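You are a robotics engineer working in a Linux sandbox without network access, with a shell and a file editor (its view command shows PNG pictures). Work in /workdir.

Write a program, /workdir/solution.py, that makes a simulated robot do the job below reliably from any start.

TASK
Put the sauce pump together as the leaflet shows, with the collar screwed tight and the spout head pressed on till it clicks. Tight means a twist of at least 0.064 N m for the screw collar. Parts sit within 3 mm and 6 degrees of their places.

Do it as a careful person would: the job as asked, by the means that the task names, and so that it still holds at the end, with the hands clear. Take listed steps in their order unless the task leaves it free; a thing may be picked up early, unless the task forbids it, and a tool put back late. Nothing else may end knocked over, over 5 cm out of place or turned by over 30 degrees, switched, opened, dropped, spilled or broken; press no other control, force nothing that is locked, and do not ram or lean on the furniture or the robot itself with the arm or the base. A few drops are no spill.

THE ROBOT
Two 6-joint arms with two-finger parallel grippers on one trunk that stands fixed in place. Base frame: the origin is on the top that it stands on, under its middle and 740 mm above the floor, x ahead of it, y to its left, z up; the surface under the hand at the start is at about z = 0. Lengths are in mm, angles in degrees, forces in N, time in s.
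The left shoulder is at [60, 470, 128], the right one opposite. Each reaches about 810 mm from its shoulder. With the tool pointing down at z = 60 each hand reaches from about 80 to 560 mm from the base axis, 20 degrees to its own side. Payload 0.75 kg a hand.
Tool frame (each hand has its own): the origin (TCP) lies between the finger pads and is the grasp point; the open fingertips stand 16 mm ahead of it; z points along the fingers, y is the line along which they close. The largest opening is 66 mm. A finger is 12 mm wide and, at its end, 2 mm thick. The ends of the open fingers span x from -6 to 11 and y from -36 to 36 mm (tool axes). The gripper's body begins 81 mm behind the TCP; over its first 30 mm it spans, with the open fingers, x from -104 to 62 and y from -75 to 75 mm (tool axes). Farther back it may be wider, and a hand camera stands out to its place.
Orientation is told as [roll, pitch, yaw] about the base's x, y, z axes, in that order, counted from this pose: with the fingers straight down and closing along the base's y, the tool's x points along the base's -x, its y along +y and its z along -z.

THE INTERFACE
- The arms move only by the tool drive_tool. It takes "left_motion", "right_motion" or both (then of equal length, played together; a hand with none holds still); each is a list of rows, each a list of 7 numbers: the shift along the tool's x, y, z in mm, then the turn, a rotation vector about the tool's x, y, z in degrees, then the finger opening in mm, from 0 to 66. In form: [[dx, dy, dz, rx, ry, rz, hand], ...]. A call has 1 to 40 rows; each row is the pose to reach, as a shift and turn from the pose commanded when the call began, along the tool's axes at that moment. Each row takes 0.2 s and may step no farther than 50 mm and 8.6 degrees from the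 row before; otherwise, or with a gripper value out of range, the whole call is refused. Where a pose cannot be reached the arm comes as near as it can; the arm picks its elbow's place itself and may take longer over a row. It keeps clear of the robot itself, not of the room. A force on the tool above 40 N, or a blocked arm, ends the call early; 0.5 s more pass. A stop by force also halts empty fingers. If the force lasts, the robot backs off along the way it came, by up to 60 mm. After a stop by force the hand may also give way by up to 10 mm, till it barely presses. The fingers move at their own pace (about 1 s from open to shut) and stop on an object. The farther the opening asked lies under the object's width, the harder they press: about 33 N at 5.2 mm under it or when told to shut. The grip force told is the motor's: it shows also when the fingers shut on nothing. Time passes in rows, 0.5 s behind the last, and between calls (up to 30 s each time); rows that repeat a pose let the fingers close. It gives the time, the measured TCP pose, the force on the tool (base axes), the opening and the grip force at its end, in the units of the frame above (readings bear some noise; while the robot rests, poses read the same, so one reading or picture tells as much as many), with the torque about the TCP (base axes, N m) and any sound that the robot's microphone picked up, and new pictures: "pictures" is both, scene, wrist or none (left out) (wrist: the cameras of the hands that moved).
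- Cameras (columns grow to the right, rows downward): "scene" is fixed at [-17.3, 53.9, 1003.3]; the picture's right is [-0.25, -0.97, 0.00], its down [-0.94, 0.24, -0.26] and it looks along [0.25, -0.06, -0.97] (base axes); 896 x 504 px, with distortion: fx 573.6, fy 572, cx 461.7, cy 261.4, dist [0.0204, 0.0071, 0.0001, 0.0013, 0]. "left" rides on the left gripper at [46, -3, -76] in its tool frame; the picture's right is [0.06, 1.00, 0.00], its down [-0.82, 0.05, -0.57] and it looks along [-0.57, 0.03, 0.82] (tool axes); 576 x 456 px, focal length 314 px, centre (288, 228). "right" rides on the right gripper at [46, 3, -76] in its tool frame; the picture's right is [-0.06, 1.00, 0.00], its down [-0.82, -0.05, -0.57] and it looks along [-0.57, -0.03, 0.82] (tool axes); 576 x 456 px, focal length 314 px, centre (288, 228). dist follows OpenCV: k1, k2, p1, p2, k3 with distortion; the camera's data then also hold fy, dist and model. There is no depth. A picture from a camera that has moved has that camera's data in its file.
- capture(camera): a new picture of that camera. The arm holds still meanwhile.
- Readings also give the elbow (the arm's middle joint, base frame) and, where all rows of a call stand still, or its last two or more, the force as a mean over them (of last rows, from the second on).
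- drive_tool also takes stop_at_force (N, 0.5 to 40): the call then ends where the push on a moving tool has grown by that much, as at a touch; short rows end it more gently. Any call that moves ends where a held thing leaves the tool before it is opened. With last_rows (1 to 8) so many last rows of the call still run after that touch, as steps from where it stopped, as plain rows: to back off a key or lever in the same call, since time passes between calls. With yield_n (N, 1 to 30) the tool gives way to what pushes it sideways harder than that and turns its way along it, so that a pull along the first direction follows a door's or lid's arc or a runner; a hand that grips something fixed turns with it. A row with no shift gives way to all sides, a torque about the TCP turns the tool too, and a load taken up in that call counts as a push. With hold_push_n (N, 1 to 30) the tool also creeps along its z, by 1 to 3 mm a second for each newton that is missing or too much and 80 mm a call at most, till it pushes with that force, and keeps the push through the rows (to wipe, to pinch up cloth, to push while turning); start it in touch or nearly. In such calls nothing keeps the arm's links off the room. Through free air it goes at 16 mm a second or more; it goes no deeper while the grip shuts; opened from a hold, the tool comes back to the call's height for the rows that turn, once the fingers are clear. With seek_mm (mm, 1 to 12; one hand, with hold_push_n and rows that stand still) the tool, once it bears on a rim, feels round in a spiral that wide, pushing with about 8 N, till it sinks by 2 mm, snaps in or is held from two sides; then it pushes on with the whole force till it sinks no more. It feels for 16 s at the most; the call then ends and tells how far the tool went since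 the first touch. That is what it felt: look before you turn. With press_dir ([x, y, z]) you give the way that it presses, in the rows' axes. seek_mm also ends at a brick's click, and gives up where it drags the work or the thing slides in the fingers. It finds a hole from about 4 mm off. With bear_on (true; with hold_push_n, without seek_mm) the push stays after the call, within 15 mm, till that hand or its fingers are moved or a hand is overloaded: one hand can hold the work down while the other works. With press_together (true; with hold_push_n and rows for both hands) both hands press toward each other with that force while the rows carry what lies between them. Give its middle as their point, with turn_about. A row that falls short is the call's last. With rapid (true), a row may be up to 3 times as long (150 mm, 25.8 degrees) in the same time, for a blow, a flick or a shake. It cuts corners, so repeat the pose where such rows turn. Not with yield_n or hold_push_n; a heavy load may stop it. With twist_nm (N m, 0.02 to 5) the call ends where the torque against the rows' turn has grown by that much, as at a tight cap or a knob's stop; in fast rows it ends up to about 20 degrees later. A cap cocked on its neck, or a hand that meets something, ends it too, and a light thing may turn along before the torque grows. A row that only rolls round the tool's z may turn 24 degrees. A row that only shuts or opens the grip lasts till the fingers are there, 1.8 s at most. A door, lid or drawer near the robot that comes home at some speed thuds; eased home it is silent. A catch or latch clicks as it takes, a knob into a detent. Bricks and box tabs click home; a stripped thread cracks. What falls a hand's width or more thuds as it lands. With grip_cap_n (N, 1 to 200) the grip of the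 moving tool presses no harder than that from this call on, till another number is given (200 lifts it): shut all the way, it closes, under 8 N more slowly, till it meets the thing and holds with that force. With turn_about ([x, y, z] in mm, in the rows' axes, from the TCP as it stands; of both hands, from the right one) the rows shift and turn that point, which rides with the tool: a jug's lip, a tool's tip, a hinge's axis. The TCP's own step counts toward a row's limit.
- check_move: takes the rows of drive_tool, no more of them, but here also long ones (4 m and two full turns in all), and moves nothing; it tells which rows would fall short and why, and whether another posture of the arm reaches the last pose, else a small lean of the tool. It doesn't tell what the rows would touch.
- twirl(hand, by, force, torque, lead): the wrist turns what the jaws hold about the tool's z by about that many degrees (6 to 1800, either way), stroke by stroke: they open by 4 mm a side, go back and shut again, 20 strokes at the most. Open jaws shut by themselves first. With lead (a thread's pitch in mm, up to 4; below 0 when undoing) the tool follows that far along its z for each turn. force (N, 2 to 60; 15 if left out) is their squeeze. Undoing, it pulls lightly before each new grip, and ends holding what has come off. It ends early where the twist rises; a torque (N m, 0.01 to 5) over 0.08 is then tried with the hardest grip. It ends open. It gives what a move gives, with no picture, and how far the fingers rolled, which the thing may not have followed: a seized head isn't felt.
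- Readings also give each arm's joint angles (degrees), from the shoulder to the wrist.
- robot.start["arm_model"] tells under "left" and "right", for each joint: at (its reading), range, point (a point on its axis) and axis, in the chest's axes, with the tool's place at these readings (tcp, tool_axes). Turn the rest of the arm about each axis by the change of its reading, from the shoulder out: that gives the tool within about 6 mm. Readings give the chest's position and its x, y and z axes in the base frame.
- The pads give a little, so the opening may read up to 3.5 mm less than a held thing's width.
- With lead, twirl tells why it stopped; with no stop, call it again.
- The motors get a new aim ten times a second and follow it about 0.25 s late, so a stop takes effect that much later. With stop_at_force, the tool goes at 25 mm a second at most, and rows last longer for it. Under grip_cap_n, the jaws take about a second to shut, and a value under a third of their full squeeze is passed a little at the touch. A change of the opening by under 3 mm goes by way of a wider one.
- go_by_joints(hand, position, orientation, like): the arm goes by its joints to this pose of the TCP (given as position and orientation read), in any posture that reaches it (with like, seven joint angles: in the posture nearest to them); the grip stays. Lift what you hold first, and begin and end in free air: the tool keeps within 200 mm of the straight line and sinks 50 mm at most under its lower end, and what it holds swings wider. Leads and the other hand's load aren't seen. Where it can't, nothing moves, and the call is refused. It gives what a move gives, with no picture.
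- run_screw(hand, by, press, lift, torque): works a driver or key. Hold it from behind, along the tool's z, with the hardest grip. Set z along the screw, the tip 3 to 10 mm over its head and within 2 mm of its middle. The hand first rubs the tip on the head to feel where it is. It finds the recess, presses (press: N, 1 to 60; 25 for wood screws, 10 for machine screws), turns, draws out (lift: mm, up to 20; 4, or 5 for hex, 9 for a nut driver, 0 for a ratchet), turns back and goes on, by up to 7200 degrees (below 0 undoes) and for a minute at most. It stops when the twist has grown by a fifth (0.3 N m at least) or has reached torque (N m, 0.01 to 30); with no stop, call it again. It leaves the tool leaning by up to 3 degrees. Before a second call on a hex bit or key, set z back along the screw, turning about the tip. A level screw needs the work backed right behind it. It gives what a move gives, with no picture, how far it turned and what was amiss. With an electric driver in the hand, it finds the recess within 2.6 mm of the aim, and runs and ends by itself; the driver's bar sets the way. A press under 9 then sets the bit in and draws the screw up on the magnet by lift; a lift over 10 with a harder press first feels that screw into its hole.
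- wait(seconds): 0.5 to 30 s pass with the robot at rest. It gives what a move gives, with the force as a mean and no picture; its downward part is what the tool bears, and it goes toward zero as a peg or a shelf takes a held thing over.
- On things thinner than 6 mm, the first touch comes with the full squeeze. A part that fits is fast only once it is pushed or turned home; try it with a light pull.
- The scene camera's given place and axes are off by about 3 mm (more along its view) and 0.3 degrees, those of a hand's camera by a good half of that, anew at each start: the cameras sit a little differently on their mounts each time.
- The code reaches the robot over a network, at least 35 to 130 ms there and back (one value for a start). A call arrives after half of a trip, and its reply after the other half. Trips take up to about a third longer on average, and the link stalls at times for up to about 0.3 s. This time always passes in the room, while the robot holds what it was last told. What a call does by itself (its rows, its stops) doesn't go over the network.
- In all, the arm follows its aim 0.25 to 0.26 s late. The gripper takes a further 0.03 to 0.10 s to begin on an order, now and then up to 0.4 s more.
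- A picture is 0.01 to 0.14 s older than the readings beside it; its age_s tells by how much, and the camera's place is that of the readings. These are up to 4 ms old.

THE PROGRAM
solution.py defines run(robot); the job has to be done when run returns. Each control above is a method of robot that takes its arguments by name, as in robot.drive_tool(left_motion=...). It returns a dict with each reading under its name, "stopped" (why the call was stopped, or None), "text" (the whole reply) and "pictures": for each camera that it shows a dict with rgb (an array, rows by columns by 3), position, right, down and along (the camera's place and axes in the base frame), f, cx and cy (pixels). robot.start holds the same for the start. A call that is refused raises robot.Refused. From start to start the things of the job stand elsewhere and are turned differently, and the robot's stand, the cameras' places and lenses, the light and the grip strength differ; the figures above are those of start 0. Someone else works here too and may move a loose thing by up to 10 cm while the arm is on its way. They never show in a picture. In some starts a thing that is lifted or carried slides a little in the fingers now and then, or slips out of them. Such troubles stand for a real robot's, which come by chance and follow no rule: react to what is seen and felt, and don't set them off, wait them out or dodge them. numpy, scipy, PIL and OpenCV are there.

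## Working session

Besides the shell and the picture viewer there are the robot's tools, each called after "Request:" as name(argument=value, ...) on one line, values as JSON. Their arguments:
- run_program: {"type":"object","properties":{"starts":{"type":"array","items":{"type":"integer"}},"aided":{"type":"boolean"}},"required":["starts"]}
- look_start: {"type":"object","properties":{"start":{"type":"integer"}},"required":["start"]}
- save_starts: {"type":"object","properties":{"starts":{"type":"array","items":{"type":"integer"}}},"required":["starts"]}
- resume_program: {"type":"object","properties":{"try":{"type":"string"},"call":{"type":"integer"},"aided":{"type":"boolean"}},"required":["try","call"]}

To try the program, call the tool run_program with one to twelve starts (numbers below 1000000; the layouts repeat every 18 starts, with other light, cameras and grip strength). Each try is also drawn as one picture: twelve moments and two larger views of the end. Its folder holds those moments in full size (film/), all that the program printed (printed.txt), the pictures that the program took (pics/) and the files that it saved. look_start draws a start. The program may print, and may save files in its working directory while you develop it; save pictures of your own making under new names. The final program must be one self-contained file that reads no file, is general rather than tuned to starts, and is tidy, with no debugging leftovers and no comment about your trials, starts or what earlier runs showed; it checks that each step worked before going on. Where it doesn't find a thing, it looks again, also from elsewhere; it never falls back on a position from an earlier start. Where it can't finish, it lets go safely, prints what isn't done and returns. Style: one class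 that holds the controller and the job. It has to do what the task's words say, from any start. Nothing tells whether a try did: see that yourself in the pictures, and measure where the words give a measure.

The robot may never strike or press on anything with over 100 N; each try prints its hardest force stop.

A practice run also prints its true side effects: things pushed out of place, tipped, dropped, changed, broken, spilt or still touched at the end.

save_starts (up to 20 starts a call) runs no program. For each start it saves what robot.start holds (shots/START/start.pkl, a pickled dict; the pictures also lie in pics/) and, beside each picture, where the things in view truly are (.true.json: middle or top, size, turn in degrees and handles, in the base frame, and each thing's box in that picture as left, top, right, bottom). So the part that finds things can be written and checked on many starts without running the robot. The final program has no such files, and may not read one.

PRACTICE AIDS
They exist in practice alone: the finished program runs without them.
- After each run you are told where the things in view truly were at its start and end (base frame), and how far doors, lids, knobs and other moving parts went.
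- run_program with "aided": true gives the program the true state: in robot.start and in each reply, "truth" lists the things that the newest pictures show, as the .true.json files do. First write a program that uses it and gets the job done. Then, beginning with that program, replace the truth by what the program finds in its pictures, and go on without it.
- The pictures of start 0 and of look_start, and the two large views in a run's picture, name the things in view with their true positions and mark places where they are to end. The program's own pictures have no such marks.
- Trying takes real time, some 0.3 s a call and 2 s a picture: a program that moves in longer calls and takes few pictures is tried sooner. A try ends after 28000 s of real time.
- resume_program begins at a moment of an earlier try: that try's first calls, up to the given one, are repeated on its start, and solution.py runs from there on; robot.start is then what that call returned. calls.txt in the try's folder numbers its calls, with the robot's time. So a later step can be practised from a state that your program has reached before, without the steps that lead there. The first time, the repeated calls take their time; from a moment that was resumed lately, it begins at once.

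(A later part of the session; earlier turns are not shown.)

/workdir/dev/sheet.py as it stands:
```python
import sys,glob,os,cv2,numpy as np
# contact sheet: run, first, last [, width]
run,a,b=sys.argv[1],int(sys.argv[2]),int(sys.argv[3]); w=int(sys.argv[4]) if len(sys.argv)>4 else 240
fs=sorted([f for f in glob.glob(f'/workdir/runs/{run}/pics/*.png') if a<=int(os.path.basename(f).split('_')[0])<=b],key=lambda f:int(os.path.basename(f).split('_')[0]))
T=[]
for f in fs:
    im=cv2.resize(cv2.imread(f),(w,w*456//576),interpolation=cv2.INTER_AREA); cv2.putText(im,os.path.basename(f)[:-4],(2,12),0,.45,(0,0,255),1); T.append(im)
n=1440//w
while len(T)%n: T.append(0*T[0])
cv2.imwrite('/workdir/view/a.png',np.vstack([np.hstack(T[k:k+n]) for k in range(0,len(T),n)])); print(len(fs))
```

```bash
cd /workdir; ls runs/039_start145/pics | grep png | tail -32 | tr '\n' ' '; python dev/sheet.py 039_start145 225 400 240; sed -n 228,275p runs/039_start145/calls.txt | tr '\n' ';'
```

```text
141_left.png 143_left.png 145_left.png 148_left.png 152_left.png 155_left.png 159_left.png 161_left.png 223_left.png 225_left.png 227_left.png 231_left.png 238_left.png 241_left.png 246_left.png 250_left.png 267_left.png 269_left.png 273_right.png 277_right.png 279_right.png 281_right.png 283_right.png 286_right.png 288_right.png 299_right.png 309_right.png 320_right.png 331_right.png 342_right.png 352_right.png 363_right.png 23
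228 450.5 s drive_tool;229 452.4 s drive_tool;230 453.2 s drive_tool;231 455.5 s drive_tool;232 456.4 s drive_tool;233 471.3 s drive_tool;234 476.2 s drive_tool;235 477.1 s drive_tool;236 478.9 s drive_tool;237 479.7 s go_by_joints;238 484.8 s drive_tool;239 485.6 s drive_tool;240 489.0 s drive_tool;241 489.9 s drive_tool;242 493.3 s drive_tool;243 494.1 s drive_tool;244 499.6 s drive_tool;245 500.4 s drive_tool;246 504.7 s drive_tool;247 505.5 s drive_tool;248 517.8 s drive_tool;249 518.6 s drive_tool;250 519.6 s drive_tool;251 520.8 s drive_tool;252 523.1 s drive_tool;253 525.3 s drive_tool;254 527.6 s drive_tool;255 528.5 s go_by_joints;256 530.1 s drive_tool;257 531.0 s go_by_joints;258 545.2 s drive_tool;259 546.0 s drive_tool;260 547.0 s drive_tool;261 548.2 s drive_tool;262 550.5 s drive_tool;263 552.8 s drive_tool;264 555.0 s drive_tool;265 555.9 s go_by_joints;266 557.5 s drive_tool;267 558.4 s go_by_joints;268 571.2 s drive_tool;269 572.0 s drive_tool;270 572.9 s drive_tool;271 574.2 s drive_tool;272 576.5 s drive_tool;273 578.7 s drive_tool;274 581.0 s drive_tool;275 581.8 s go_by_joints;
```

Request:
save_starts(starts=[145,139])

```text
shots/145: start.pkl, pics/000_scene.true.json, pics/000_right.true.json, pics/000_left.true.json
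shots/139: start.pkl, pics/000_scene.true.json, pics/000_right.true.json, pics/000_left.true.json
```

View /workdir/view/a.png

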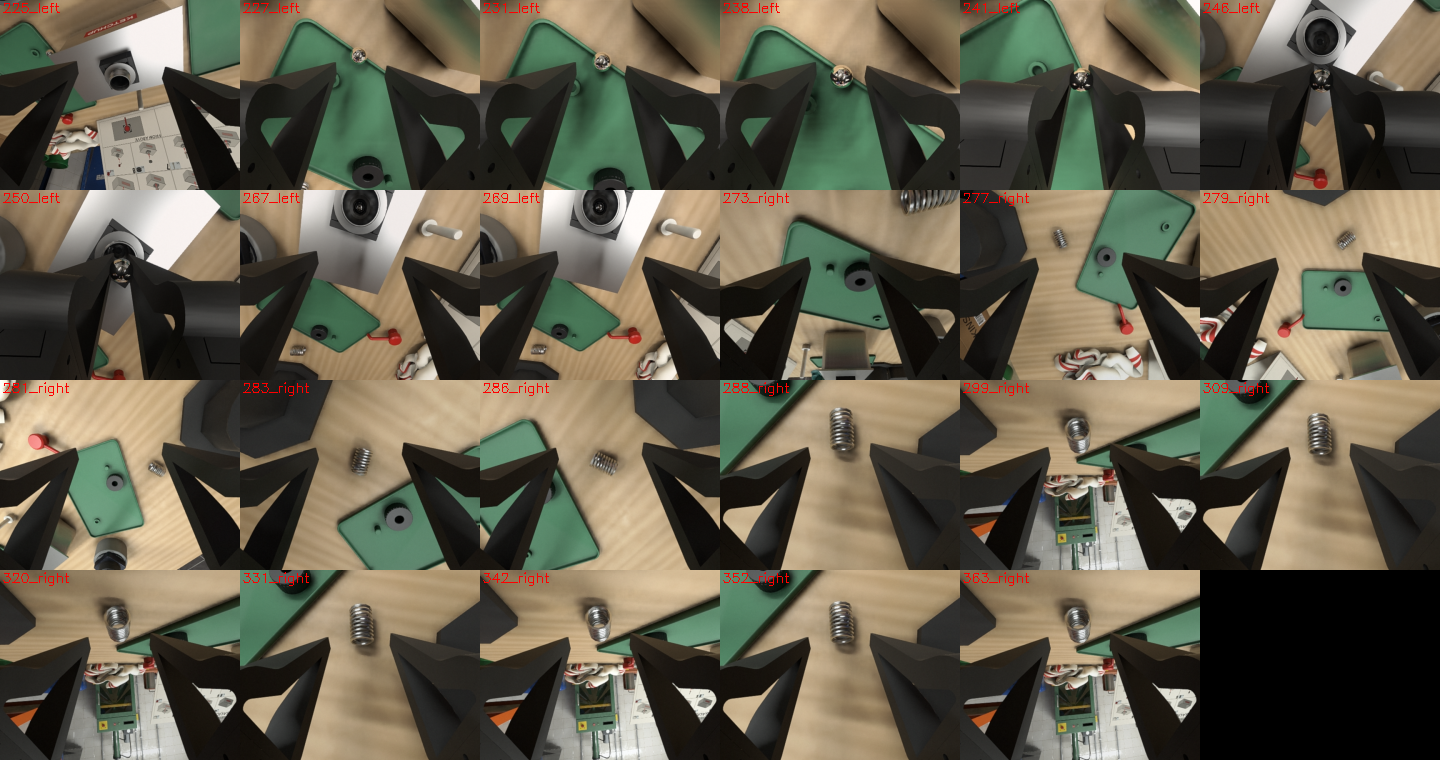

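View /workdir/runs/039_start145/film.png

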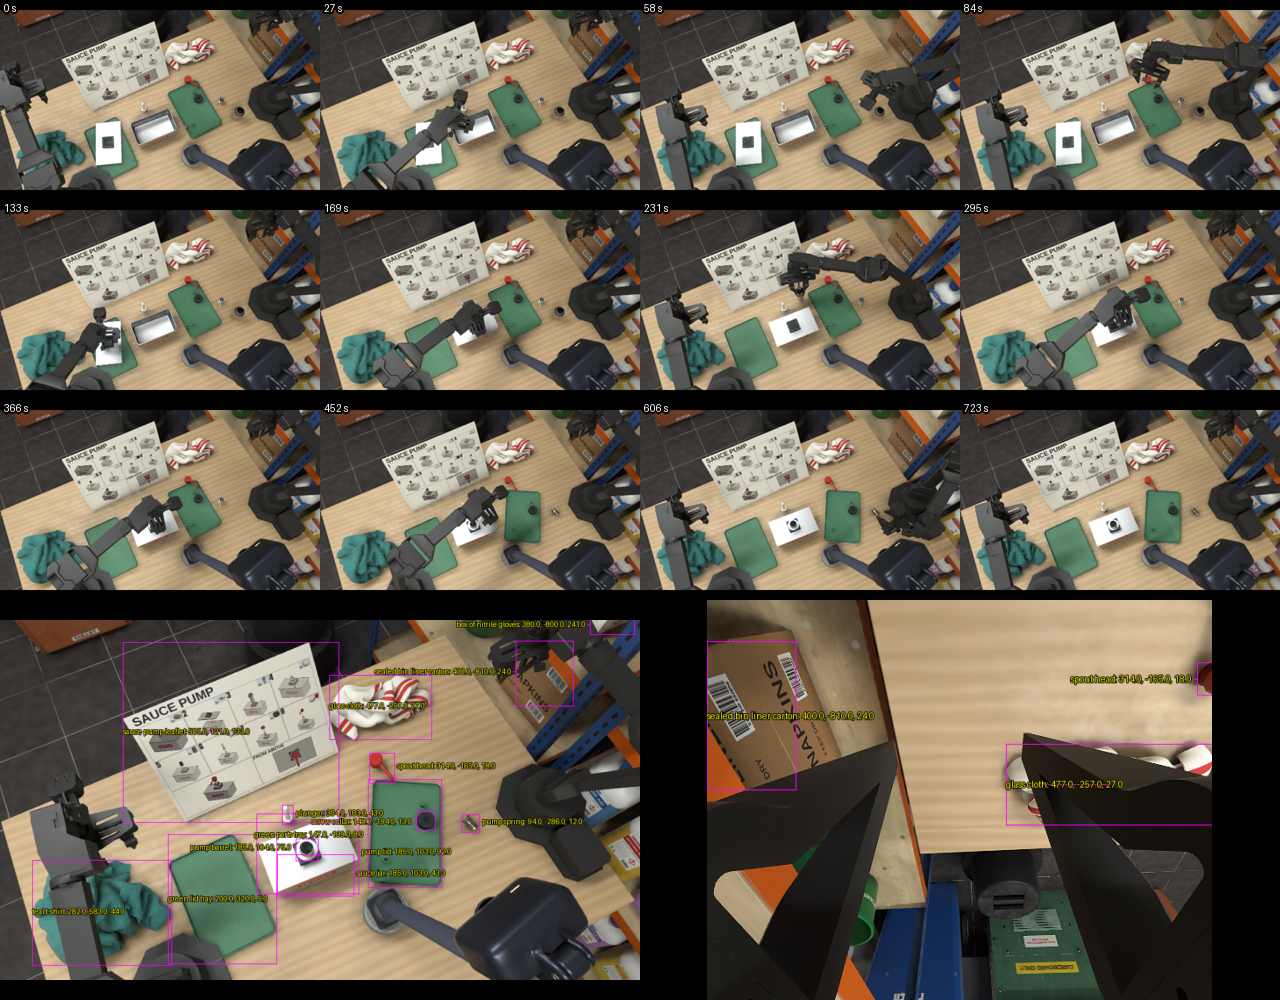

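```bash
cd /workdir && cmp solution.py old/solution_039.py && wc -l solution.py && ls && ls src dev
```

```text
1923 solution.py
dev
old
pics
runs
shots
solution.py
src
start0
view
dev:
a1.py
a2.py
base.py
bias.py
bias2.py
build.sh
c.sh
calls.py
d1.py
d2.py
data.py
drop.py
e1.py
e2.py
e3.py
e4.py
fing.py
fit0.pkl
fit0.py
fl.py
fr.py
fr2.py
full.py
full2.py
full3.py
geo.py
h1.py
h2.py
h3.py
hk_sight.py
hk_spring.py
hold.py
kin.py
lib.py
lying.py
m1.py
m2.py
m3.py
m4.py
mont.py
names.py
neg.py
off.py
ov.py
peeks.py
pics.py
pk.py
pk2.py
plans.py
r135.py
rep.py
replay.py
res.py
rp2.py
s.sh
shapes.py
sheet.py
slips.py
sp.py
t1.py
t2.py
t3.py
t4.py
t5.py
tm.py
tr.py
verify.py
wrap.py
x1.py
x10.py
x2.py
x3.py
x4.py
x5.py
x6.py
x7.py
x8.py
x9.py

src:
10_head.py
20_arm.py
30_shapes.py
40_vision.py
50_job.py
60_find.py
70_steps.py
80_work.py
90_run.py
```

```bash
cd /workdir && export OMP_NUM_THREADS=1 && timeout 400 python dev/verify.py 039 "{136:(249,104),137:(191,66),138:(203,98),139:(237,96),140:(263,98),141:(182,89),142:(283,118),143:(187,109),144:(348,107),146:(300,58),147:(183,86)}"
```

```text
136 ['290_left.png', '404_left.png']
137 ['243_right.png']
138 ['260_left.png', '335_right.png']
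139 ['236_left.png', '557_left.png']
140 ['234_left.png', '328_left.png']
141 ['267_right.png', '341_left.png']
142 ['270_left.png', '298_left.png', '327_left.png', '330_left.png']
143 ['250_left.png', '261_left.png', '263_left.png', '326_left.png']
144 ['293_left.png', '351_left.png']
146 ['290_right.png', '355_right.png']
147 ['263_right.png', '329_left.png']
```

View /workdir/view/a.png

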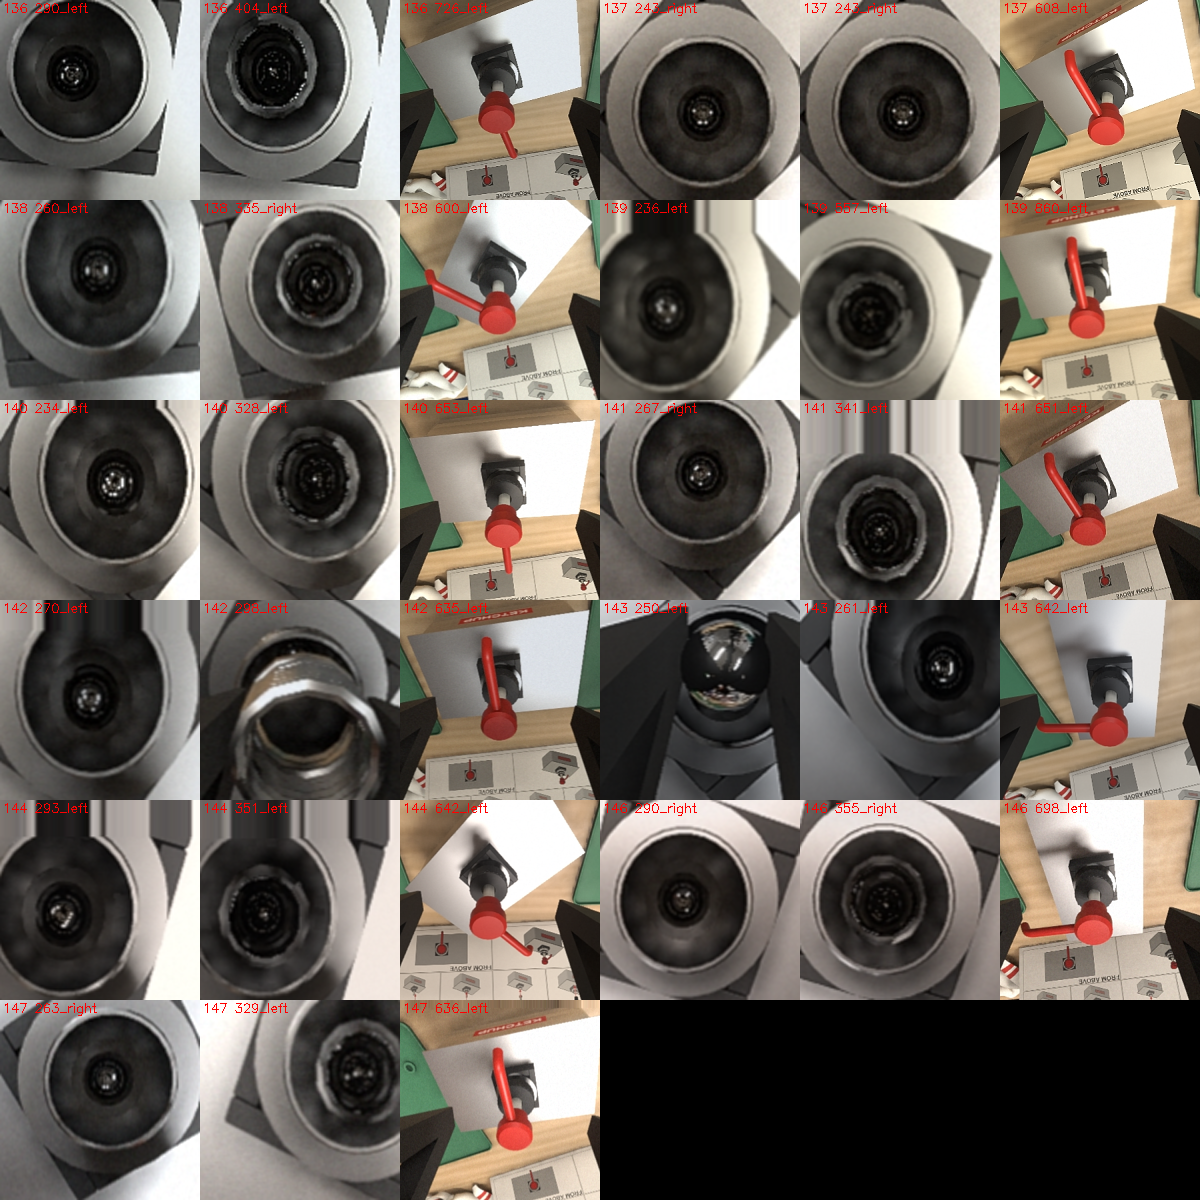

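```bash
cd /workdir && cat src/10_head.py src/20_arm.py
```

```text
"""Puts the sauce pump together: lid, barrel, ball, spring, plunger, collar, spout head.

The arms' readings are some degrees off, so the program first calibrates both arms against the jar,
the lid and the trays.  Things are found by fitting their outlines to the edges in the pictures.
Poses are 4x4 matrices in the base frame, lengths are in mm and angles in degrees.
"""
from types import SimpleNamespace as Record

import cv2
import numpy as np
from scipy.spatial.transform import Rotation

# ---------------------------------------------------------------- poses

X, Y, Z = np.eye(3)
DOWN = np.diag([-1.0, 1.0, -1.0])


def rot(vector):
    return cv2.Rodrigues(np.radians(np.asarray(vector, float)))[0]


def rotvec(matrix):
    return Rotation.from_matrix(matrix[:3, :3]).as_rotvec(degrees=True)


def frame(place=(0, 0, 0), axes=np.eye(3)):
    pose = np.eye(4)
    pose[:3, :3], pose[:3, 3] = axes, place
    return pose


def upright(place, yaw=0.0):
    return frame(place, rot(Z * yaw))


def inverse(pose):
    return frame(-pose[:3, :3].T @ pose[:3, 3], pose[:3, :3].T)


def carry(pose, points):
    return np.asarray(points, float) @ pose[:3, :3].T + pose[:3, 3]


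def shifted(pose, by):
    return frame(pose[:3, 3] + by, pose[:3, :3])


def turned(pose, turns):
    """The pose turned about the vertical through its origin by each of these angles."""
    return [frame(pose[:3, 3], rot(Z * turn) @ pose[:3, :3]) for turn in turns]


def nudged(pose, step):
    """The pose turned about its own origin by step[:3] and shifted by step[3:], in base axes."""
    return frame(pose[:3, 3] + step[3:], rot(step[:3]) @ pose[:3, :3])


def step_between(first, second):
    return np.r_[rotvec(second[:3, :3] @ first[:3, :3].T), second[:3, 3] - first[:3, 3]]


def heading(vector):
    return np.degrees(np.arctan2(vector[1], vector[0]))


def yaw_of(pose):
    return heading(pose[:3, 0])


def tilt_of(pose):
    return np.degrees(np.arccos(np.clip(pose[2, 2], -1, 1)))


def wrap(angle, period=360.0):
    return (angle + period / 2) % period - period / 2


def length(vector):
    return np.linalg.norm(vector, axis=-1)


def unit(vector):
    return vector / (length(vector)[..., None] + 1e-12)


def pointing(yaw, pitch=0.0):
    """Tool axes with the camera looking toward yaw; a positive pitch makes it look more steeply down."""
    return rot(Z * yaw) @ rot(Y * pitch) @ DOWN


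# ---------------------------------------------------------------- the arms

SIDE = {"left": 1, "right": -1}
SHOULDER = {"left": np.array([60.0, 470.0, 128.0]), "right": np.array([60.0, -470.0, 128.0])}
UPPER_ARM, FOREARM, HAND = np.array([59.55, 0.0, 300.0]), 300.0, 199.7
MOUNT = {"left": frame([46.4, -2.9, -76.6], rot([-28.07, -26.45, 83.63])),
         "right": frame([46.5, 2.9, -76.2], rot([-26.87, -28.54, 90.22]))}
# An arm's errors: six joint zeros, three sags, the foot's tilt and shift, the camera's turn and shift.
ERROR_SPREAD = np.array([1, 1, 1, 2.5, 2.5, 2.5, .3, .3, .3, .4, .4, 4, 4, 5, .25, .25, .25, 1.5, 1.5, 1.5])
MOUNT_ERRORS = slice(14, 20)


def chain(hand, joints):
    """The tool's pose at these joint angles, and each joint's axis and a point on it."""
    spin = -SIDE[hand] * Z
    links = ((spin, SHOULDER[hand]), (Y, 0 * Z), (Y, UPPER_ARM), (spin, FOREARM * Z), (Y, 0 * Z), (spin, 0 * Z))
    axes, place, lines, points = np.eye(3), np.zeros(3), [], []
    for angle, (axis, link) in zip(joints, links):
        place = place + axes @ link
        lines.append(axes @ axis)
        points.append(place)
        axes = axes @ rot(axis * angle)
    return frame(place + HAND * axes[:, 2], axes), np.array(lines), np.array(points)


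def joints_for(hand, pose):
    """Joint angles that give this pose with the elbow up, or None if it is out of reach."""
    wrist = pose[:3, 3] - HAND * pose[:3, 2] - SHOULDER[hand]
    upper, crank = length(UPPER_ARM), np.arctan2(UPPER_ARM[0], UPPER_ARM[2])
    cosine = (wrist @ wrist - upper ** 2 - FOREARM ** 2) / (2 * upper * FOREARM)
    if abs(cosine) > 1:
        return None
    bend = np.arccos(cosine)
    lean = np.arctan2(length(wrist[:2]), wrist[2]) - np.arctan2(FOREARM * np.sin(bend), upper + FOREARM * cosine)
    swing, shoulder, elbow = heading(wrist), np.degrees(lean - crank), np.degrees(bend + crank)
    rest = (rot(Z * swing) @ rot(Y * (shoulder + elbow))).T @ pose[:3, :3]
    roll = wrap(heading(rest[:, 2]), 180)
    rest = rot(-Z * roll) @ rest
    pitch = np.degrees(np.arctan2(rest[0, 2], rest[2, 2]))
    side = -SIDE[hand]
    return np.array([side * swing, shoulder, elbow, side * roll, pitch, side * yaw_of(rot(-Y * pitch) @ rest)])


def joint_twists(lines, points, about):
    """Turn and shift of a point on the hand for one degree of each joint, as columns."""
    return np.hstack([lines, np.radians(np.cross(lines, about - points))]).T


def gravity_torques(pose, lines, points):
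    masses = ((1, .8, (points[1] + points[2]) / 2), (2, .8, .4 * points[2] + .6 * points[4]),
              (4, .9, carry(pose, [-15, 0, -130])))
    return np.array([sum(mass * 9.81e-3 * np.cross(Z, place - points[j]) @ lines[j]
                         for link, mass, place in masses if link >= j) for j in (1, 2, 4)])


def arm_error(hand, joints, errors):
    """The motion that takes the tool's pose as read to its true pose, and the twists of the arm's errors."""
    read, lines, points = chain(hand, joints)
    torques = gravity_torques(read, lines, points) - [5.0, 2.5, 0.0]
    bent = joints + errors[:6]
    bent[[1, 2, 4]] += errors[6:9] * torques
    true, lines, points = chain(hand, bent)
    foot = frame(SHOULDER[hand] + errors[11:14], rot([*errors[9:11], 0])) @ frame(-SHOULDER[hand])
    twists = joint_twists(lines, points, np.zeros(3))
    tilts = joint_twists(np.eye(3)[:2], SHOULDER[hand], np.zeros(3))
    return foot @ true @ inverse(read), np.hstack([twists, twists[:, [1, 2, 4]] * torques, tilts, np.eye(6)[:, 3:]])
```

```bash
cd /workdir && cat src/50_job.py
```

```text
# ---------------------------------------------------------------- the hands and the job's measures

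# What the joints' commands must lead by: always, and in the direction in which they move.
SAG = np.array([0, -.95, -.4, 0, -.12, 0])
FRICTION = np.array([.2, .65, .45, .25, .25, .15])
GIVE = np.array([0, .0126, .0126, 0, .0126, 0])  # degrees for each newton, at a lever of one mm a degree
RUN_UP = np.array([.6, -.9, -.7, .7, .8, .7])
LOWEST_JOINTS, HIGHEST_JOINTS = np.array([-165, -90, 22, -100, 8, -168]), np.array([165, 66, 160, 100, 120, 168])
ELBOW_OVERHANG = 50.0
PARK = {hand: frame([300, 440 * side, 260], pointing(0)) for hand, side in SIDE.items()}
OTHER = {"left": "right", "right": "left"}
OPEN = 66.0

# The hand as balls in tool axes (x, y, z, radius); a finger's y counts from its inner face.
FINGER_BALLS = np.array([[0, 1, 14.5, 1.6], [7.3, 1, 14.5, 1.6], [-1, 3.5, 7, 3.5], [7, 3.5, 7, 3.5], [-3, 6, -2, 5],
                         [7, 6, -2, 5], [-7, 11, -14, 8], [8, 11, -14, 8], [-12, 15, -30, 11], [11, 15, -30, 11],
                         [-15, 19, -48, 14], [14, 19, -48, 14], [0, 20, -68, 16]])
PALM_BALLS = np.array([[0, y, -88, 22] for y in range(-60, 61, 24)] + [[50, 0, -82, 15], [32, 0, -84, 10]]
                      + [[x, y, z, 22] for x, z in ((-92, -116), (-65, -125)) for y in (-12, 12)]
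                      + [[0, 0, z, 42] for z in (-125, -165, -205)])
PINCH = np.array([3.6, 0, 9.0])

# Where a part may be pinched: height on its axis, width there, the tool's leans from that axis and its turns about it.
# The earlier ways are the better ones.
ROUND, ASLANT = range(0, 360, 15), range(45, 121, 15)
PINCHES = {"lid": [(21.5, 49.6, (0, 10, 20), (0, 90, 180, 270))],
           "barrel": [(97, 31, (0, 12, 25), ROUND), (50, 32, ASLANT, ROUND)],
           "ball": [(9.5, 16, (0, 15, 30, 45), ROUND)],
           "spring": [(21.5, 24.6, (0, 12, 25), ROUND), (29, 24.6, (0, 12, 25), ROUND), (21, 24.6, ASLANT, ROUND)],
           "plunger": [(68, 11.6, (0, 12, 25), ROUND), (40, 11.6, ASLANT, ROUND)],
           "collar": [(10, 42, (0, 15, 30), ROUND), (12, 42, (45,), ROUND), (7, 42, (90, 150, 165, 180), ROUND)],
           "head": [(23, 33.7, (0, 12, 25), [turn for turn in ROUND if abs(wrap(turn, 180)) <= 45]),
                    (24, 33.7, (45,), (0, 180)), (8, 25.3, range(105, 181, 15), ROUND)]}

# The parts in the leaflet's order: what each goes on, the height of its foot on that, and its turns that fit;
# then, counted from that seat, the heights at which it passes a rim and at which it is let go or pressed.
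ANY_TURN = range(0, 360, 30)
FITS = {"lid": Record(base="jar", seat=77, turns=(0, 180), rims=(8,), release=0, lean=10),
        "barrel": Record(base="lid", seat=-53, turns=(0, 90, 180, 270), rims=(82, 16), release=0, lean=12),
        "ball": Record(base="barrel", seat=4, turns=ANY_TURN, rims=(98,), release=100, lean=30),
        "spring": Record(base="barrel", seat=28, turns=ANY_TURN, rims=(74, 66), release=63, lean=12),
        "plunger": Record(base="barrel", seat=64, turns=ANY_TURN, rims=(38,), release=0, lean=12),
        "collar": Record(base="plunger", seat=25, turns=ANY_TURN, rims=(61, 12.5), release=6, lean=0),
        "head": Record(base="plunger", seat=71.3, turns=(-90,), rims=(15,), release=6, lean=12)}
# How a part may have come to rest other than upright: its axis' tilt and its roll about that axis.
TUMBLES = {"barrel": [(84.5, 0)], "spring": [(90, 0)], "plunger": [(95.5, 0)], "collar": [(180, 0), (90, 0)],
           "head": [(180, 0), (78, 80), (78, -80)]}
LARGE, SMALL = ("lid", "lid tray", "parts tray", "jar"), ("collar", "head", "barrel", "plunger", "spring", "ball")
TABLE, WHOLE_TABLE = np.array([[-70, -440], [550, 440]]), np.array([[-130, -620], [610, 620]])
BEHIND_TABLE = np.array([[420, -250], [720, 350]])
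LEAST_MATCH, SURE_MATCH, ATTEMPTS = .33, .42, 9
# Where the left hand looks to see its half of the table, and from which turn and pitch.
SURVEY = ((270, 300, 20, 25), (270, 300, -70, 5), (130, 240, -50, 20), (60, 150, 0, 15), (250, 110, -70, 15),
          (270, 100, 20, -5), (300, 60, -10, 30), (300, 130, 100, 10), (420, 220, 30, 10))
OUTSKIRTS = ((480, 330, 0, 10), (300, 500, -40, 5), (300, 500, 40, 5), (0, 180, 0, 0))
FLOORS = {"lid tray": ((83, 128), 4.0), "parts tray": ((83, 128), 4.0), "lid": ((98, 58), 11.8)}
SPRING_FLATS, THREAD_PITCH, TURNING_HEIGHT = 10, 3.0, 22.0
# Pairs of turns for trial grips on the spring: well apart, and a third of a flat to either side of the grasp's own.
TRIAL_TURNS = ((48, -48), (60, -24), (-60, 24), (84, -12), (-84, 12), (48, -12), (-48, 12), (24, -24))
# N m as read, once or as the mean of two readings: the collar's twist, the wrist's own friction and a margin.
TIGHT_TWIST, TIGHT_MEAN_TWIST = .17, .125
# The shifts with which a part is tried, one after the other, and the turns that ease it past its last rim.
HOPS = [radius * rot(Z * turn) @ X
        for radius, turns in ((0, (0, 0)), (1.3, (180, 0)), (2.5, (180, 0)), (1.3, (90, 270)),
                              (3.8, (180, 0)), (2.3, (120, 300, 240, 60)))
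        for turn in turns]
WIGGLES = {"barrel": (3, 6, 9, 12, 15, 8, 0, -3, -6, -9, -12, -15, -8, 0), "collar": (20, -20, 20, -20, 0)}
SWIVELS = {"head": range(0, 360, 4), "lid": range(-30, 31, 3)}
HELD = (.7, 1, 1, .7, .4, .7)
DROPPED = ("ball", "spring")


def within_limits(joints):
    """Whether the arm can take these joint angles with its elbow still over the table."""
    if joints is None or (joints < LOWEST_JOINTS).any() or (joints > HIGHEST_JOINTS).any():
        return False
    swing, shoulder = np.radians(joints[:2])
    return (UPPER_ARM[0] * np.cos(shoulder) + UPPER_ARM[2] * np.sin(shoulder)) * np.sin(swing) > -ELBOW_OVERHANG


def looking_at(point, yaw, pitch, distance):
    """The tool's pose from which the hand's camera sees the point between the fingertips."""
    axes = pointing(yaw, pitch)
    return frame(point - axes @ (np.array([46, 0, -76]) + distance * unit(np.array([-.5, 0, .87]))), axes)


def hand_balls(gap):
    finger = FINGER_BALLS + [0, gap / 2, 0, 0]
    return np.vstack([np.stack([finger, finger * [1, -1, 1, 1]], 1).reshape(-1, 4), PALM_BALLS])


def hand_bottom(pose):
    balls = hand_balls(OPEN)
    return (carry(pose, balls[:, :3])[:, 2] - balls[:, 3]).min()


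def hand_room(pose, gap):
    """The middles of the hand's balls and the room that each needs; the bulky parts get more."""
    balls = hand_balls(gap)
    return carry(pose, balls[:, :3]), balls[:, 3] + (-balls[:, 2] / 12).clip(0, 6)


def extremes(form, pose):
    """The lowest and the highest point of a shape in this pose."""
    heights = [carry(pose, form.ball * Z)[2] + side * form.ball for side in (1, -1)] * bool(form.ball)
    for low, high in form.blocks:
        reach = abs(pose[2, :3]) @ (high - low) / 2
        heights += [carry(pose, (low + high) / 2)[2] + side * reach for side in (1, -1)]
    for part in form.rods:
        reach = part.radius * np.sqrt(max(0.0, 1 - (pose[2, :3] @ part.axis) ** 2))
        heights += [carry(pose, part.start + part.axis * along)[2] + side * reach
                    for along in (0, part.span) for side in (1, -1)]
    return min(heights), max(heights)


def resting(name, tilt=0, roll=0, turns=(0,)):
    """Poses in which a thing rests on the table with its middle over the origin."""
    pose = frame(axes=rot(Y * tilt) @ rot(Z * roll)) @ frame(-Z * np.mean(extremes(SHAPES[name], frame())))
    return [upright(-Z * extremes(SHAPES[name], pose)[0], turn) @ pose for turn in turns]


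def rests(name, fallen):
    """The poses with which to scan the table for a thing, and those to try at the likeliest places."""
    if name not in SMALL:
        every = resting(name, -61, 0, range(-30, 30, 2)) if name == "leaflet" else resting(name, 0, 0, range(0, 180, 3))
        every = [shifted(pose, 4 * Z * (name == "lid")) for pose in every]
        return every[::2], every
    first = [frame(), frame(7 * Z)] if name == "ball" else [frame()]
    every = resting(name, turns=range(0, 360, 10)) if name == "head" else list(first)
    for tilt, roll in TUMBLES.get(name, ()):
        if fallen or tilt == 180:
            poses = resting(name, tilt, roll, range(0, 360, 10) if name == "head" or tilt < 180 else (0,))
            first, every = first + poses[::2] * (tilt < 180), every + poses
    return first, every


def leanings(name):
    """Poses of every orientation in which a thing may have come to lean on something."""
    tilts = range(8, 45, 9) if name == "lid" else range(15, 170, 15)
    rolls = {"lid": range(0, 180, 6), "head": range(0, 360, 20)}.get(name, (0,))
    return [pose for tilt in tilts for roll in rolls
            for pose in resting(name, tilt, roll, np.arange(0, 360, tilts.step / np.sin(np.radians(tilt))))]


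def pinches(name, most_lean):
    """Ways to hold a part: the tool's pose in the part's frame, the width, and a cost."""
    for rank, (height, width, leans, turns) in enumerate(PINCHES[name]):
        for lean in sorted({side * one for one in leans for side in (1, -1) if one <= most_lean}):
            for turn in turns:
                yield frame(height * Z, pointing(turn, lean)) @ frame(-PINCH), width, 2 * rank + abs(lean) / 8


def room_between(first, first_gap, second, second_gap):
    """The least room between two hands in these poses."""
    centres, margins = zip(hand_room(first, first_gap), hand_room(second, second_gap))
    return (length(centres[0][:, None] - centres[1]) - margins[0][:, None] - margins[1]).min()


def backed(pose, distance):
    return shifted(pose, -distance * pose[:3, 2])


def middle_of(body):
    return carry(body.pose, Z * np.mean(extremes(body.shape, frame())))


def top_of(body):
    return carry(body.pose, Z * extremes(body.shape, frame())[1])


def around(place, reach):
    return place[:2] + np.array([[-reach], [reach]])


def spread_of(body, height=1.0):
    """How far a thing at rest may be from its guess: turns, then shifts."""
    tilt = .1 if abs(body.pose[2, 2]) > .999 else 3
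    return tilt, tilt, 3, 5, 5, height


def body_of(name, pose, spread=(.1, .1, 3, 5, 5, .3)):
    return Record(name=name, shape=SHAPES[name], pose=pose, guess=pose, spread=np.array(spread, float), hand=None,
                  match=0.0, seen=0.0, lost=False)


class PumpJob:
    """The controller and the job.  A step that goes wrong raises RuntimeError, and is then begun anew."""

    def __init__(self, robot):
        self.robot = robot
        self.errors = {"left": 0 * ERROR_SPREAD, "right": 0 * ERROR_SPREAD, "scene": 0 * SCENE_SPREAD}
        self.things, self.fixtures, self.built = {}, {"stand": body_of("stand", frame())}, ["jar"]
        self.failed_grasps, self.vain_places = [], []
        self.heard, self.setbacks, self.upset, self.fitter, self.tight = "", 0, False, "left", False
        self.note(robot.start)
        self.command = dict(self.read)
        self.goal = dict(self.joints)
        self.way = {hand: np.zeros(6) for hand in SIDE}
        self.trim = {hand: np.zeros(6) for hand in SIDE}
        self.opening = {hand: OPEN for hand in SIDE}

    # ------------------------------------------------------------ readings and pictures

    def note(self, reply):
        self.reply = reply
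        self.heard += str(reply.get("heard") or "")
        self.read = {hand: frame(reply[hand + "_position"], Rotation.from_euler(
            "xyz", reply[hand + "_orientation"], degrees=True).as_matrix() @ DOWN) for hand in SIDE}
        self.joints = {hand: np.array(reply[hand + "_joint angles"], float)[[0, 1, 3, 4, 5, 6]] for hand in SIDE}
        return reply

    def tool(self, hand):
        return arm_error(hand, self.joints[hand], self.errors[hand])[0] @ self.read[hand]

    def gap(self, hand):
        return self.reply[hand + "_finger_gap"]

    def look(self, camera):
        if camera in SIDE:
            reply, gap = self.drive(camera, self.leading(camera, [self.goal[camera]]), "wrist"), self.gap(camera)
        else:
            reply, gap = self.robot.capture(camera=camera), None
        view = make_view(camera, reply["pictures"][camera], self.read, self.joints, gap)
        set_camera(view, self.errors)
        return view

    def held(self, hand):
        return next((body for body in self.things.values() if body.hand == hand), None)

    def world_pose(self, body):
        return self.tool(body.hand) @ body.pose if body.hand else body.pose

    def solids(self):
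        return [body for body in self.things.values() if body.shape is not TRAY and not body.lost]

    # ------------------------------------------------------------ moving

    def joints_to(self, hand, pose):
        """The readings at which the tool truly has this pose, or None if the arm can't take it."""
        joints = joints_for(hand, shifted(pose, -25 * unit(pose[:3, 3] - SHOULDER[hand])))
        for _ in range(3):
            if joints is not None:
                joints = joints_for(hand, inverse(arm_error(hand, joints, self.errors[hand])[0]) @ pose)
        return joints if within_limits(joints) else None

    def reach(self, hand, pose):
        joints = self.joints_to(hand, pose)
        if joints is None:
            raise RuntimeError("a pose was out of reach")
        return joints

    def restart_from_readings(self, hand):
        self.command[hand], self.goal[hand], self.way[hand] = self.read[hand], self.joints[hand], np.zeros(6)

    def reset_aim(self, hand):
        """Makes the pose that the arm is told known again; the hand has to be in free air."""
        place, turn, joints = (self.reply[f"{hand}_{key}"] for key in ("position", "orientation", "joint angles"))
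        self.restart_from_readings(hand)
        self.trim[hand] = np.zeros(6)
        above = np.add(place, 8 * Z).tolist()
        self.note(self.robot.go_by_joints(hand=hand, position=above, orientation=turn, like=joints))
        self.command[hand] = shifted(self.command[hand], 8 * Z)

    def drive(self, hand, commands, pictures="none", **options):
        """Plays commanded joint angles, one row each or more where the step is long."""
        poses = [self.command[hand]]
        for joints in commands:
            last, step = poses[-1], step_between(poses[-1], chain(hand, joints)[0])
            count = int(max(length(step[:3]) / 8, length(step[3:]) / 46)) + 1
            poses += [nudged(last, step * k / count) for k in range(1, count + 1)]
        for first in range(1, len(poses), 40):
            steps = [inverse(self.command[hand]) @ pose for pose in poses[first:first + 40]]
            rows = [[*step[:3, 3].tolist(), *rotvec(step).tolist(), self.opening[hand]] for step in steps]
            self.note(self.robot.drive_tool(**{hand + "_motion": rows}, pictures=pictures, **options))
            self.command[hand] = poses[first + len(rows) - 1]
            if self.reply["stopped"]:
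                self.restart_from_readings(hand)
                raise RuntimeError(self.reply["stopped"])
        return self.reply

    def leading(self, hand, path):
        """The commands that make the joints follow this path against their friction."""
        commands = []
        for joints in path:
            change = (joints - self.goal[hand]) / .06
            self.way[hand] = (self.way[hand] + change * (abs(change) > .15)).clip(-1, 1)
            self.goal[hand] = joints
            commands.append(joints + SAG + self.trim[hand] + FRICTION * self.way[hand])
        return commands

    def line_to(self, hand, start, end, pace):
        """Joint angles along a straight line of the tool, at most pace mm apart."""
        first, last = chain(hand, start)[0][:3, 3], chain(hand, end)[0][:3, 3]
        count = int(max(length(last - first) / pace, length(end - start) / min(6.0, pace / 2))) + 1
        path = []
        for share in np.arange(1, count) / count:
            between = start + share * (end - start)
            straight = joints_for(hand, frame(first + share * (last - first), chain(hand, between)[0][:3, :3]))
            path.append(straight if within_limits(straight) and abs(straight - between).max() < 40 else between)
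        return path + [end]

    def move(self, hand, *poses, pace=32.0):
        """Takes the tool along straight lines through these poses."""
        path = [self.goal[hand]]
        for pose in poses:
            path += self.line_to(hand, path[-1], self.reach(hand, pose), pace)
        self.drive(hand, self.leading(hand, path[1:] + path[-1:]))

    def settle(self, hand, pose, tolerance=.5):
        """Brings the tool exactly to a pose in free air; each try comes from a little above and aside."""
        end = self.reach(hand, pose)
        for gain in (.9, .6, .6, .6, .6):
            path = self.line_to(hand, self.goal[hand], end + RUN_UP, 25)
            commands = self.leading(hand, path + [end + RUN_UP * share for share in (1, .7, .4, .15, 0, 0)])
            self.way[hand][[0, 3, 5]] = 0
            self.drive(hand, commands + self.leading(hand, [end]))
            miss = step_between(self.tool(hand), pose)
            miss = max(length(miss[3:5]), abs(miss[5]) / 2, length(miss[:3]))
            if miss < tolerance:
                return
            self.trim[hand] = (self.trim[hand] + gain * (end - self.joints[hand])).clip(-1.5, 1.5)
        if miss > 4:
            self.reset_aim(hand)
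            raise RuntimeError("the hand didn't get to its pose")

    def steer(self, hand, path):
        """Follows a path of joint angles, and corrects the commands to come by a part of the miss."""
        self.drive(hand, self.leading(hand, path))
        self.trim[hand] = (self.trim[hand] + .3 * (self.goal[hand] - self.joints[hand])).clip(-1.5, 1.5)

    def grip(self, hand, opening, squeeze=200):
        self.opening[hand] = float(min(opening, OPEN))
        self.drive(hand, self.leading(hand, [self.goal[hand]]), grip_cap_n=squeeze)

    def ceiling(self, start, end):
        """The height above which nothing stands between two places, even if a loose part was moved meanwhile."""
        way = np.linspace(start[:2], end[:2], 20)
        return max([105.0 * ("barrel" not in self.built), 40.0]
                   + [extremes(body.shape, body.pose)[1] for body in self.things.values() if not body.hand
                      and (body.name not in self.built or length(way - body.pose[:2, 3]).min() < 190)])

    def climb(self, hand, pose, height):
        """Poses from this one up to a height: straight up where the arm can, else aside or with less lean."""
        poses = [pose]
        while poses[-1][2, 3] < height - 3:
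            up = shifted(poses[-1], Z * min(30.0, height - poses[-1][2, 3]))
            outward = (up[:3, 3] - SHOULDER[hand]) * [1, 1, 0]
            aside, righting = unit(outward) * np.sign(350 - length(outward)), np.cross(up[:3, 2], -Z)
            ways = (nudged(up, np.r_[righting * turn, aside * by]) for by in range(0, 160, 6) for turn in (0, 8, 16))
            poses.append(next((one for one in ways if self.joints_to(hand, one) is not None), up))
        clear = shifted(poses[-1], X * (150 - poses[-1][0, 3]))
        return poses + [clear] * bool(length(poses[-1][:2, 3]) < 150 and self.joints_to(hand, clear) is not None)

    def go_over(self, hand, pose):
        """Goes up till hand and load clear everything, across, and down to the pose."""
        here, load = chain(hand, self.goal[hand])[0], self.held(hand)
        here = arm_error(hand, self.goal[hand], self.errors[hand])[0] @ here
        hanging = max(one[2, 3] - min(hand_bottom(one), extremes(load.shape, one @ load.pose)[0] if load else np.inf)
                      for one in (here, pose))
        height = self.ceiling(here[:3, 3], pose[:3, 3]) + 20 + hanging
        self.move(hand, *self.climb(hand, here, height)[1:], *self.climb(hand, pose, height)[::-1])
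        miss = step_between(self.tool(hand), pose)
        if length(miss[:3]) > 5 or length(miss[3:]) > 16:
            self.reset_aim(hand)
            raise RuntimeError("the arm fell short")

    def park(self, hand):
        if length(self.tool(hand)[:3, 3] - PARK[hand][:3, 3]) > 50:
            self.go_over(hand, PARK[hand])

    # ------------------------------------------------------------ planning

    def floor_at(self, places, without=()):
        """The height of what a part would stand on at these places."""
        heights = 0.0 * places[..., 2]
        for name, (half_size, top) in FLOORS.items():
            body = self.things.get(name)
            if body and name not in without and not body.hand and not body.lost:
                inside = (abs(carry(inverse(body.pose), places)[..., :2]) < half_size).all(-1)
                heights = np.maximum(heights, inside * (top + body.pose[2, 3] * (name == "lid")))
        return heights

    def room(self, poses, gap, without=()):
        """The least room that the hand has in these poses."""
        centres, margins = map(np.array, zip(*(hand_room(pose, gap) for pose in poses)))
        rooms = [20 * ((centres[..., 2] - margins).min() - self.floor_at(poses[0][:3, 3], without))]
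        for body in (*self.things.values(), *self.fixtures.values()):
            if body.name not in without and not body.hand and not body.lost:
                gaps = clearance(body.shape, carry(inverse(body.pose), centres)) - margins
                rooms.append(gaps.min() * (2 if body.shape is TRAY else 1))
        return min(rooms)

    def strain(self, hand, pose):
        """A cost for how awkward a pose is for the arm; infinite where it can't take it."""
        joints = joints_for(hand, pose)
        if joints is None or not (45 < joints[2] < 115 and 25 < joints[4] < 105 and abs(joints[3]) < 80):
            joints = self.joints_to(hand, pose)
        if not within_limits(joints) or joints[2] < 30 or joints[4] < 14 or abs(joints[5]) > 160:
            return np.inf
        return (max(0.0, 50 - joints[2]) / 14) ** 2 + (joints[5] / 110) ** 4 + (joints[3] / 50) ** 2

    def grasps(self, part, most_lean):
        """Ways to take a part with the jaws about level: the tool's pose in the part's frame, the width, a cost."""
        for grasp, width, cost in pinches(part.name, most_lean):
            taking = part.pose @ grasp
            if abs(taking[2, 1]) < .45 and taking[2, 2] < -.45:
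                failures = sum(length(step_between(taking, other)) < 25 for other in self.failed_grasps)
                yield grasp, width, cost + 10 * abs(taking[2, 1]) + 5 * failures

    def plan(self, part, goals, most_lean, headroom):
        """The easiest hand, grasp and goal with which to take a part to one of the goals, or None."""
        best, options = Record(cost=100.0, hand=None), []
        for grasp, width, cost in self.grasps(part, most_lean):
            for hand in SIDE:
                taking = part.pose @ grasp
                strain = sum(self.strain(hand, one) for one in (taking, backed(taking, 45), shifted(taking, 30 * Z)))
                options.append((cost + strain / 2, hand, grasp, width))
        for cost, hand, grasp, width in sorted(options, key=lambda option: option[0]):
            if cost >= best.cost:
                break
            way = [backed(part.pose @ grasp, back) for back in (0, 20, 45)]
            way += [shifted(way[-1], Z * up) for up in (30, 60, 100)]
            spare, room = max(((spare, self.room(way, min(OPEN, width + spare), [part.name])) for spare in (22, 14, 8)),
                              key=lambda one: min(one[1], 8) + one[0] / 5)
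            if room < .5:
                continue
            cost += (22 - spare) / 5 + 12 / (room + .5)
            for goal, extra in goals:
                if cost + extra < best.cost and length(goal[:2, 3] - SHOULDER[hand][:2]) < 680:
                    way = [goal @ grasp, shifted(goal @ grasp, Z * headroom), backed(goal @ grasp, 45)]
                    total = cost + extra + self.strain(hand, way[1]) * (3 if headroom else 1)
                    if total < best.cost and self.strain(hand, way[0]) + self.strain(hand, way[2]) < np.inf:
                        total += 12 / max(.01, self.room(way, width + 14, [part.name, *self.built * (headroom > 0)]))
                        if total < best.cost:
                            best = Record(cost=total, hand=hand, grasp=grasp, goal=goal, width=width, spare=spare)
        return best if best.hand else None

    def plan_meeting(self, part):
        """Where a held part is best shown to the other hand, and the grasp with which that takes it; or None."""
        giver, taker, best, options = part.hand, OTHER[part.hand], Record(cost=100.0, grasp=None), []
        for x, z, turn, tilt, roll in np.mgrid[220:381:80, 180:361:60, -60:21:20, 45:91:15, 0:360:20].reshape(5, -1).T:
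            meeting = frame([x, 0, z], rot(Z * SIDE[taker] * (90 - turn)) @ rot(Y * tilt) @ rot(Z * roll))
            giving = meeting @ inverse(part.pose)
            options.append((z / 60 + self.strain(giver, giving) + self.strain(giver, backed(giving, 50)), meeting))
        grasps = list(pinches(part.name, 45))
        for cost, meeting in sorted(options, key=lambda option: option[0])[:600]:
            giving = meeting @ inverse(part.pose)
            cost += 100 / max(.01, self.room([giving], OPEN))
            for grasp, width, extra in grasps if cost < best.cost else ():
                way = [meeting @ grasp, backed(meeting @ grasp, 70)]
                total = cost + extra / 4 + self.strain(taker, way[0])
                if total < best.cost:
                    apart = room_between(giving, part.width + 14, way[0], width + 20)
                    total += self.strain(taker, way[1]) + 12 / max(.01, apart) + 100 / max(.01, self.room(way, OPEN))
                    if total < best.cost:
                        best = Record(cost=total, meeting=meeting, grasp=grasp, width=width)
        return best if best.grasp is not None else None

    def roominess(self, part, places):
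        """How much room there is for a part at each of these places on the table."""
        worth = np.full(len(places), 70.0)
        for other in (*self.things.values(), *self.fixtures.values()):
            if other is not part and not other.lost:
                gaps = clearance(other.shape, carry(inverse(self.world_pose(other)), places + 5 * Z))
                worth = np.minimum(worth, 3 * (gaps - 22) if other.shape is TRAY else gaps - 20)
        return worth

    def free_spots(self, part):
        """The roomiest places to stand a part on that both arms reach, each with a cost."""
        spots = np.array([[x, y, 0.0] for x in range(110, 420, 10) for y in range(-100, 110, 10)])
        spots[:, 2] = self.floor_at(spots, [part.name])
        farthest = np.max([length(spots[:, :2] - SHOULDER[hand][:2]) for hand in SIDE], 0)
        worth = self.roominess(part, spots) - .8 * (farthest - 515).clip(0)
        for _ in range(6):
            spot = spots[worth.argmax()]
            yield spot, (70 - worth.max()) / 12
            worth[length(spots - spot) < 35] = -np.inf
```

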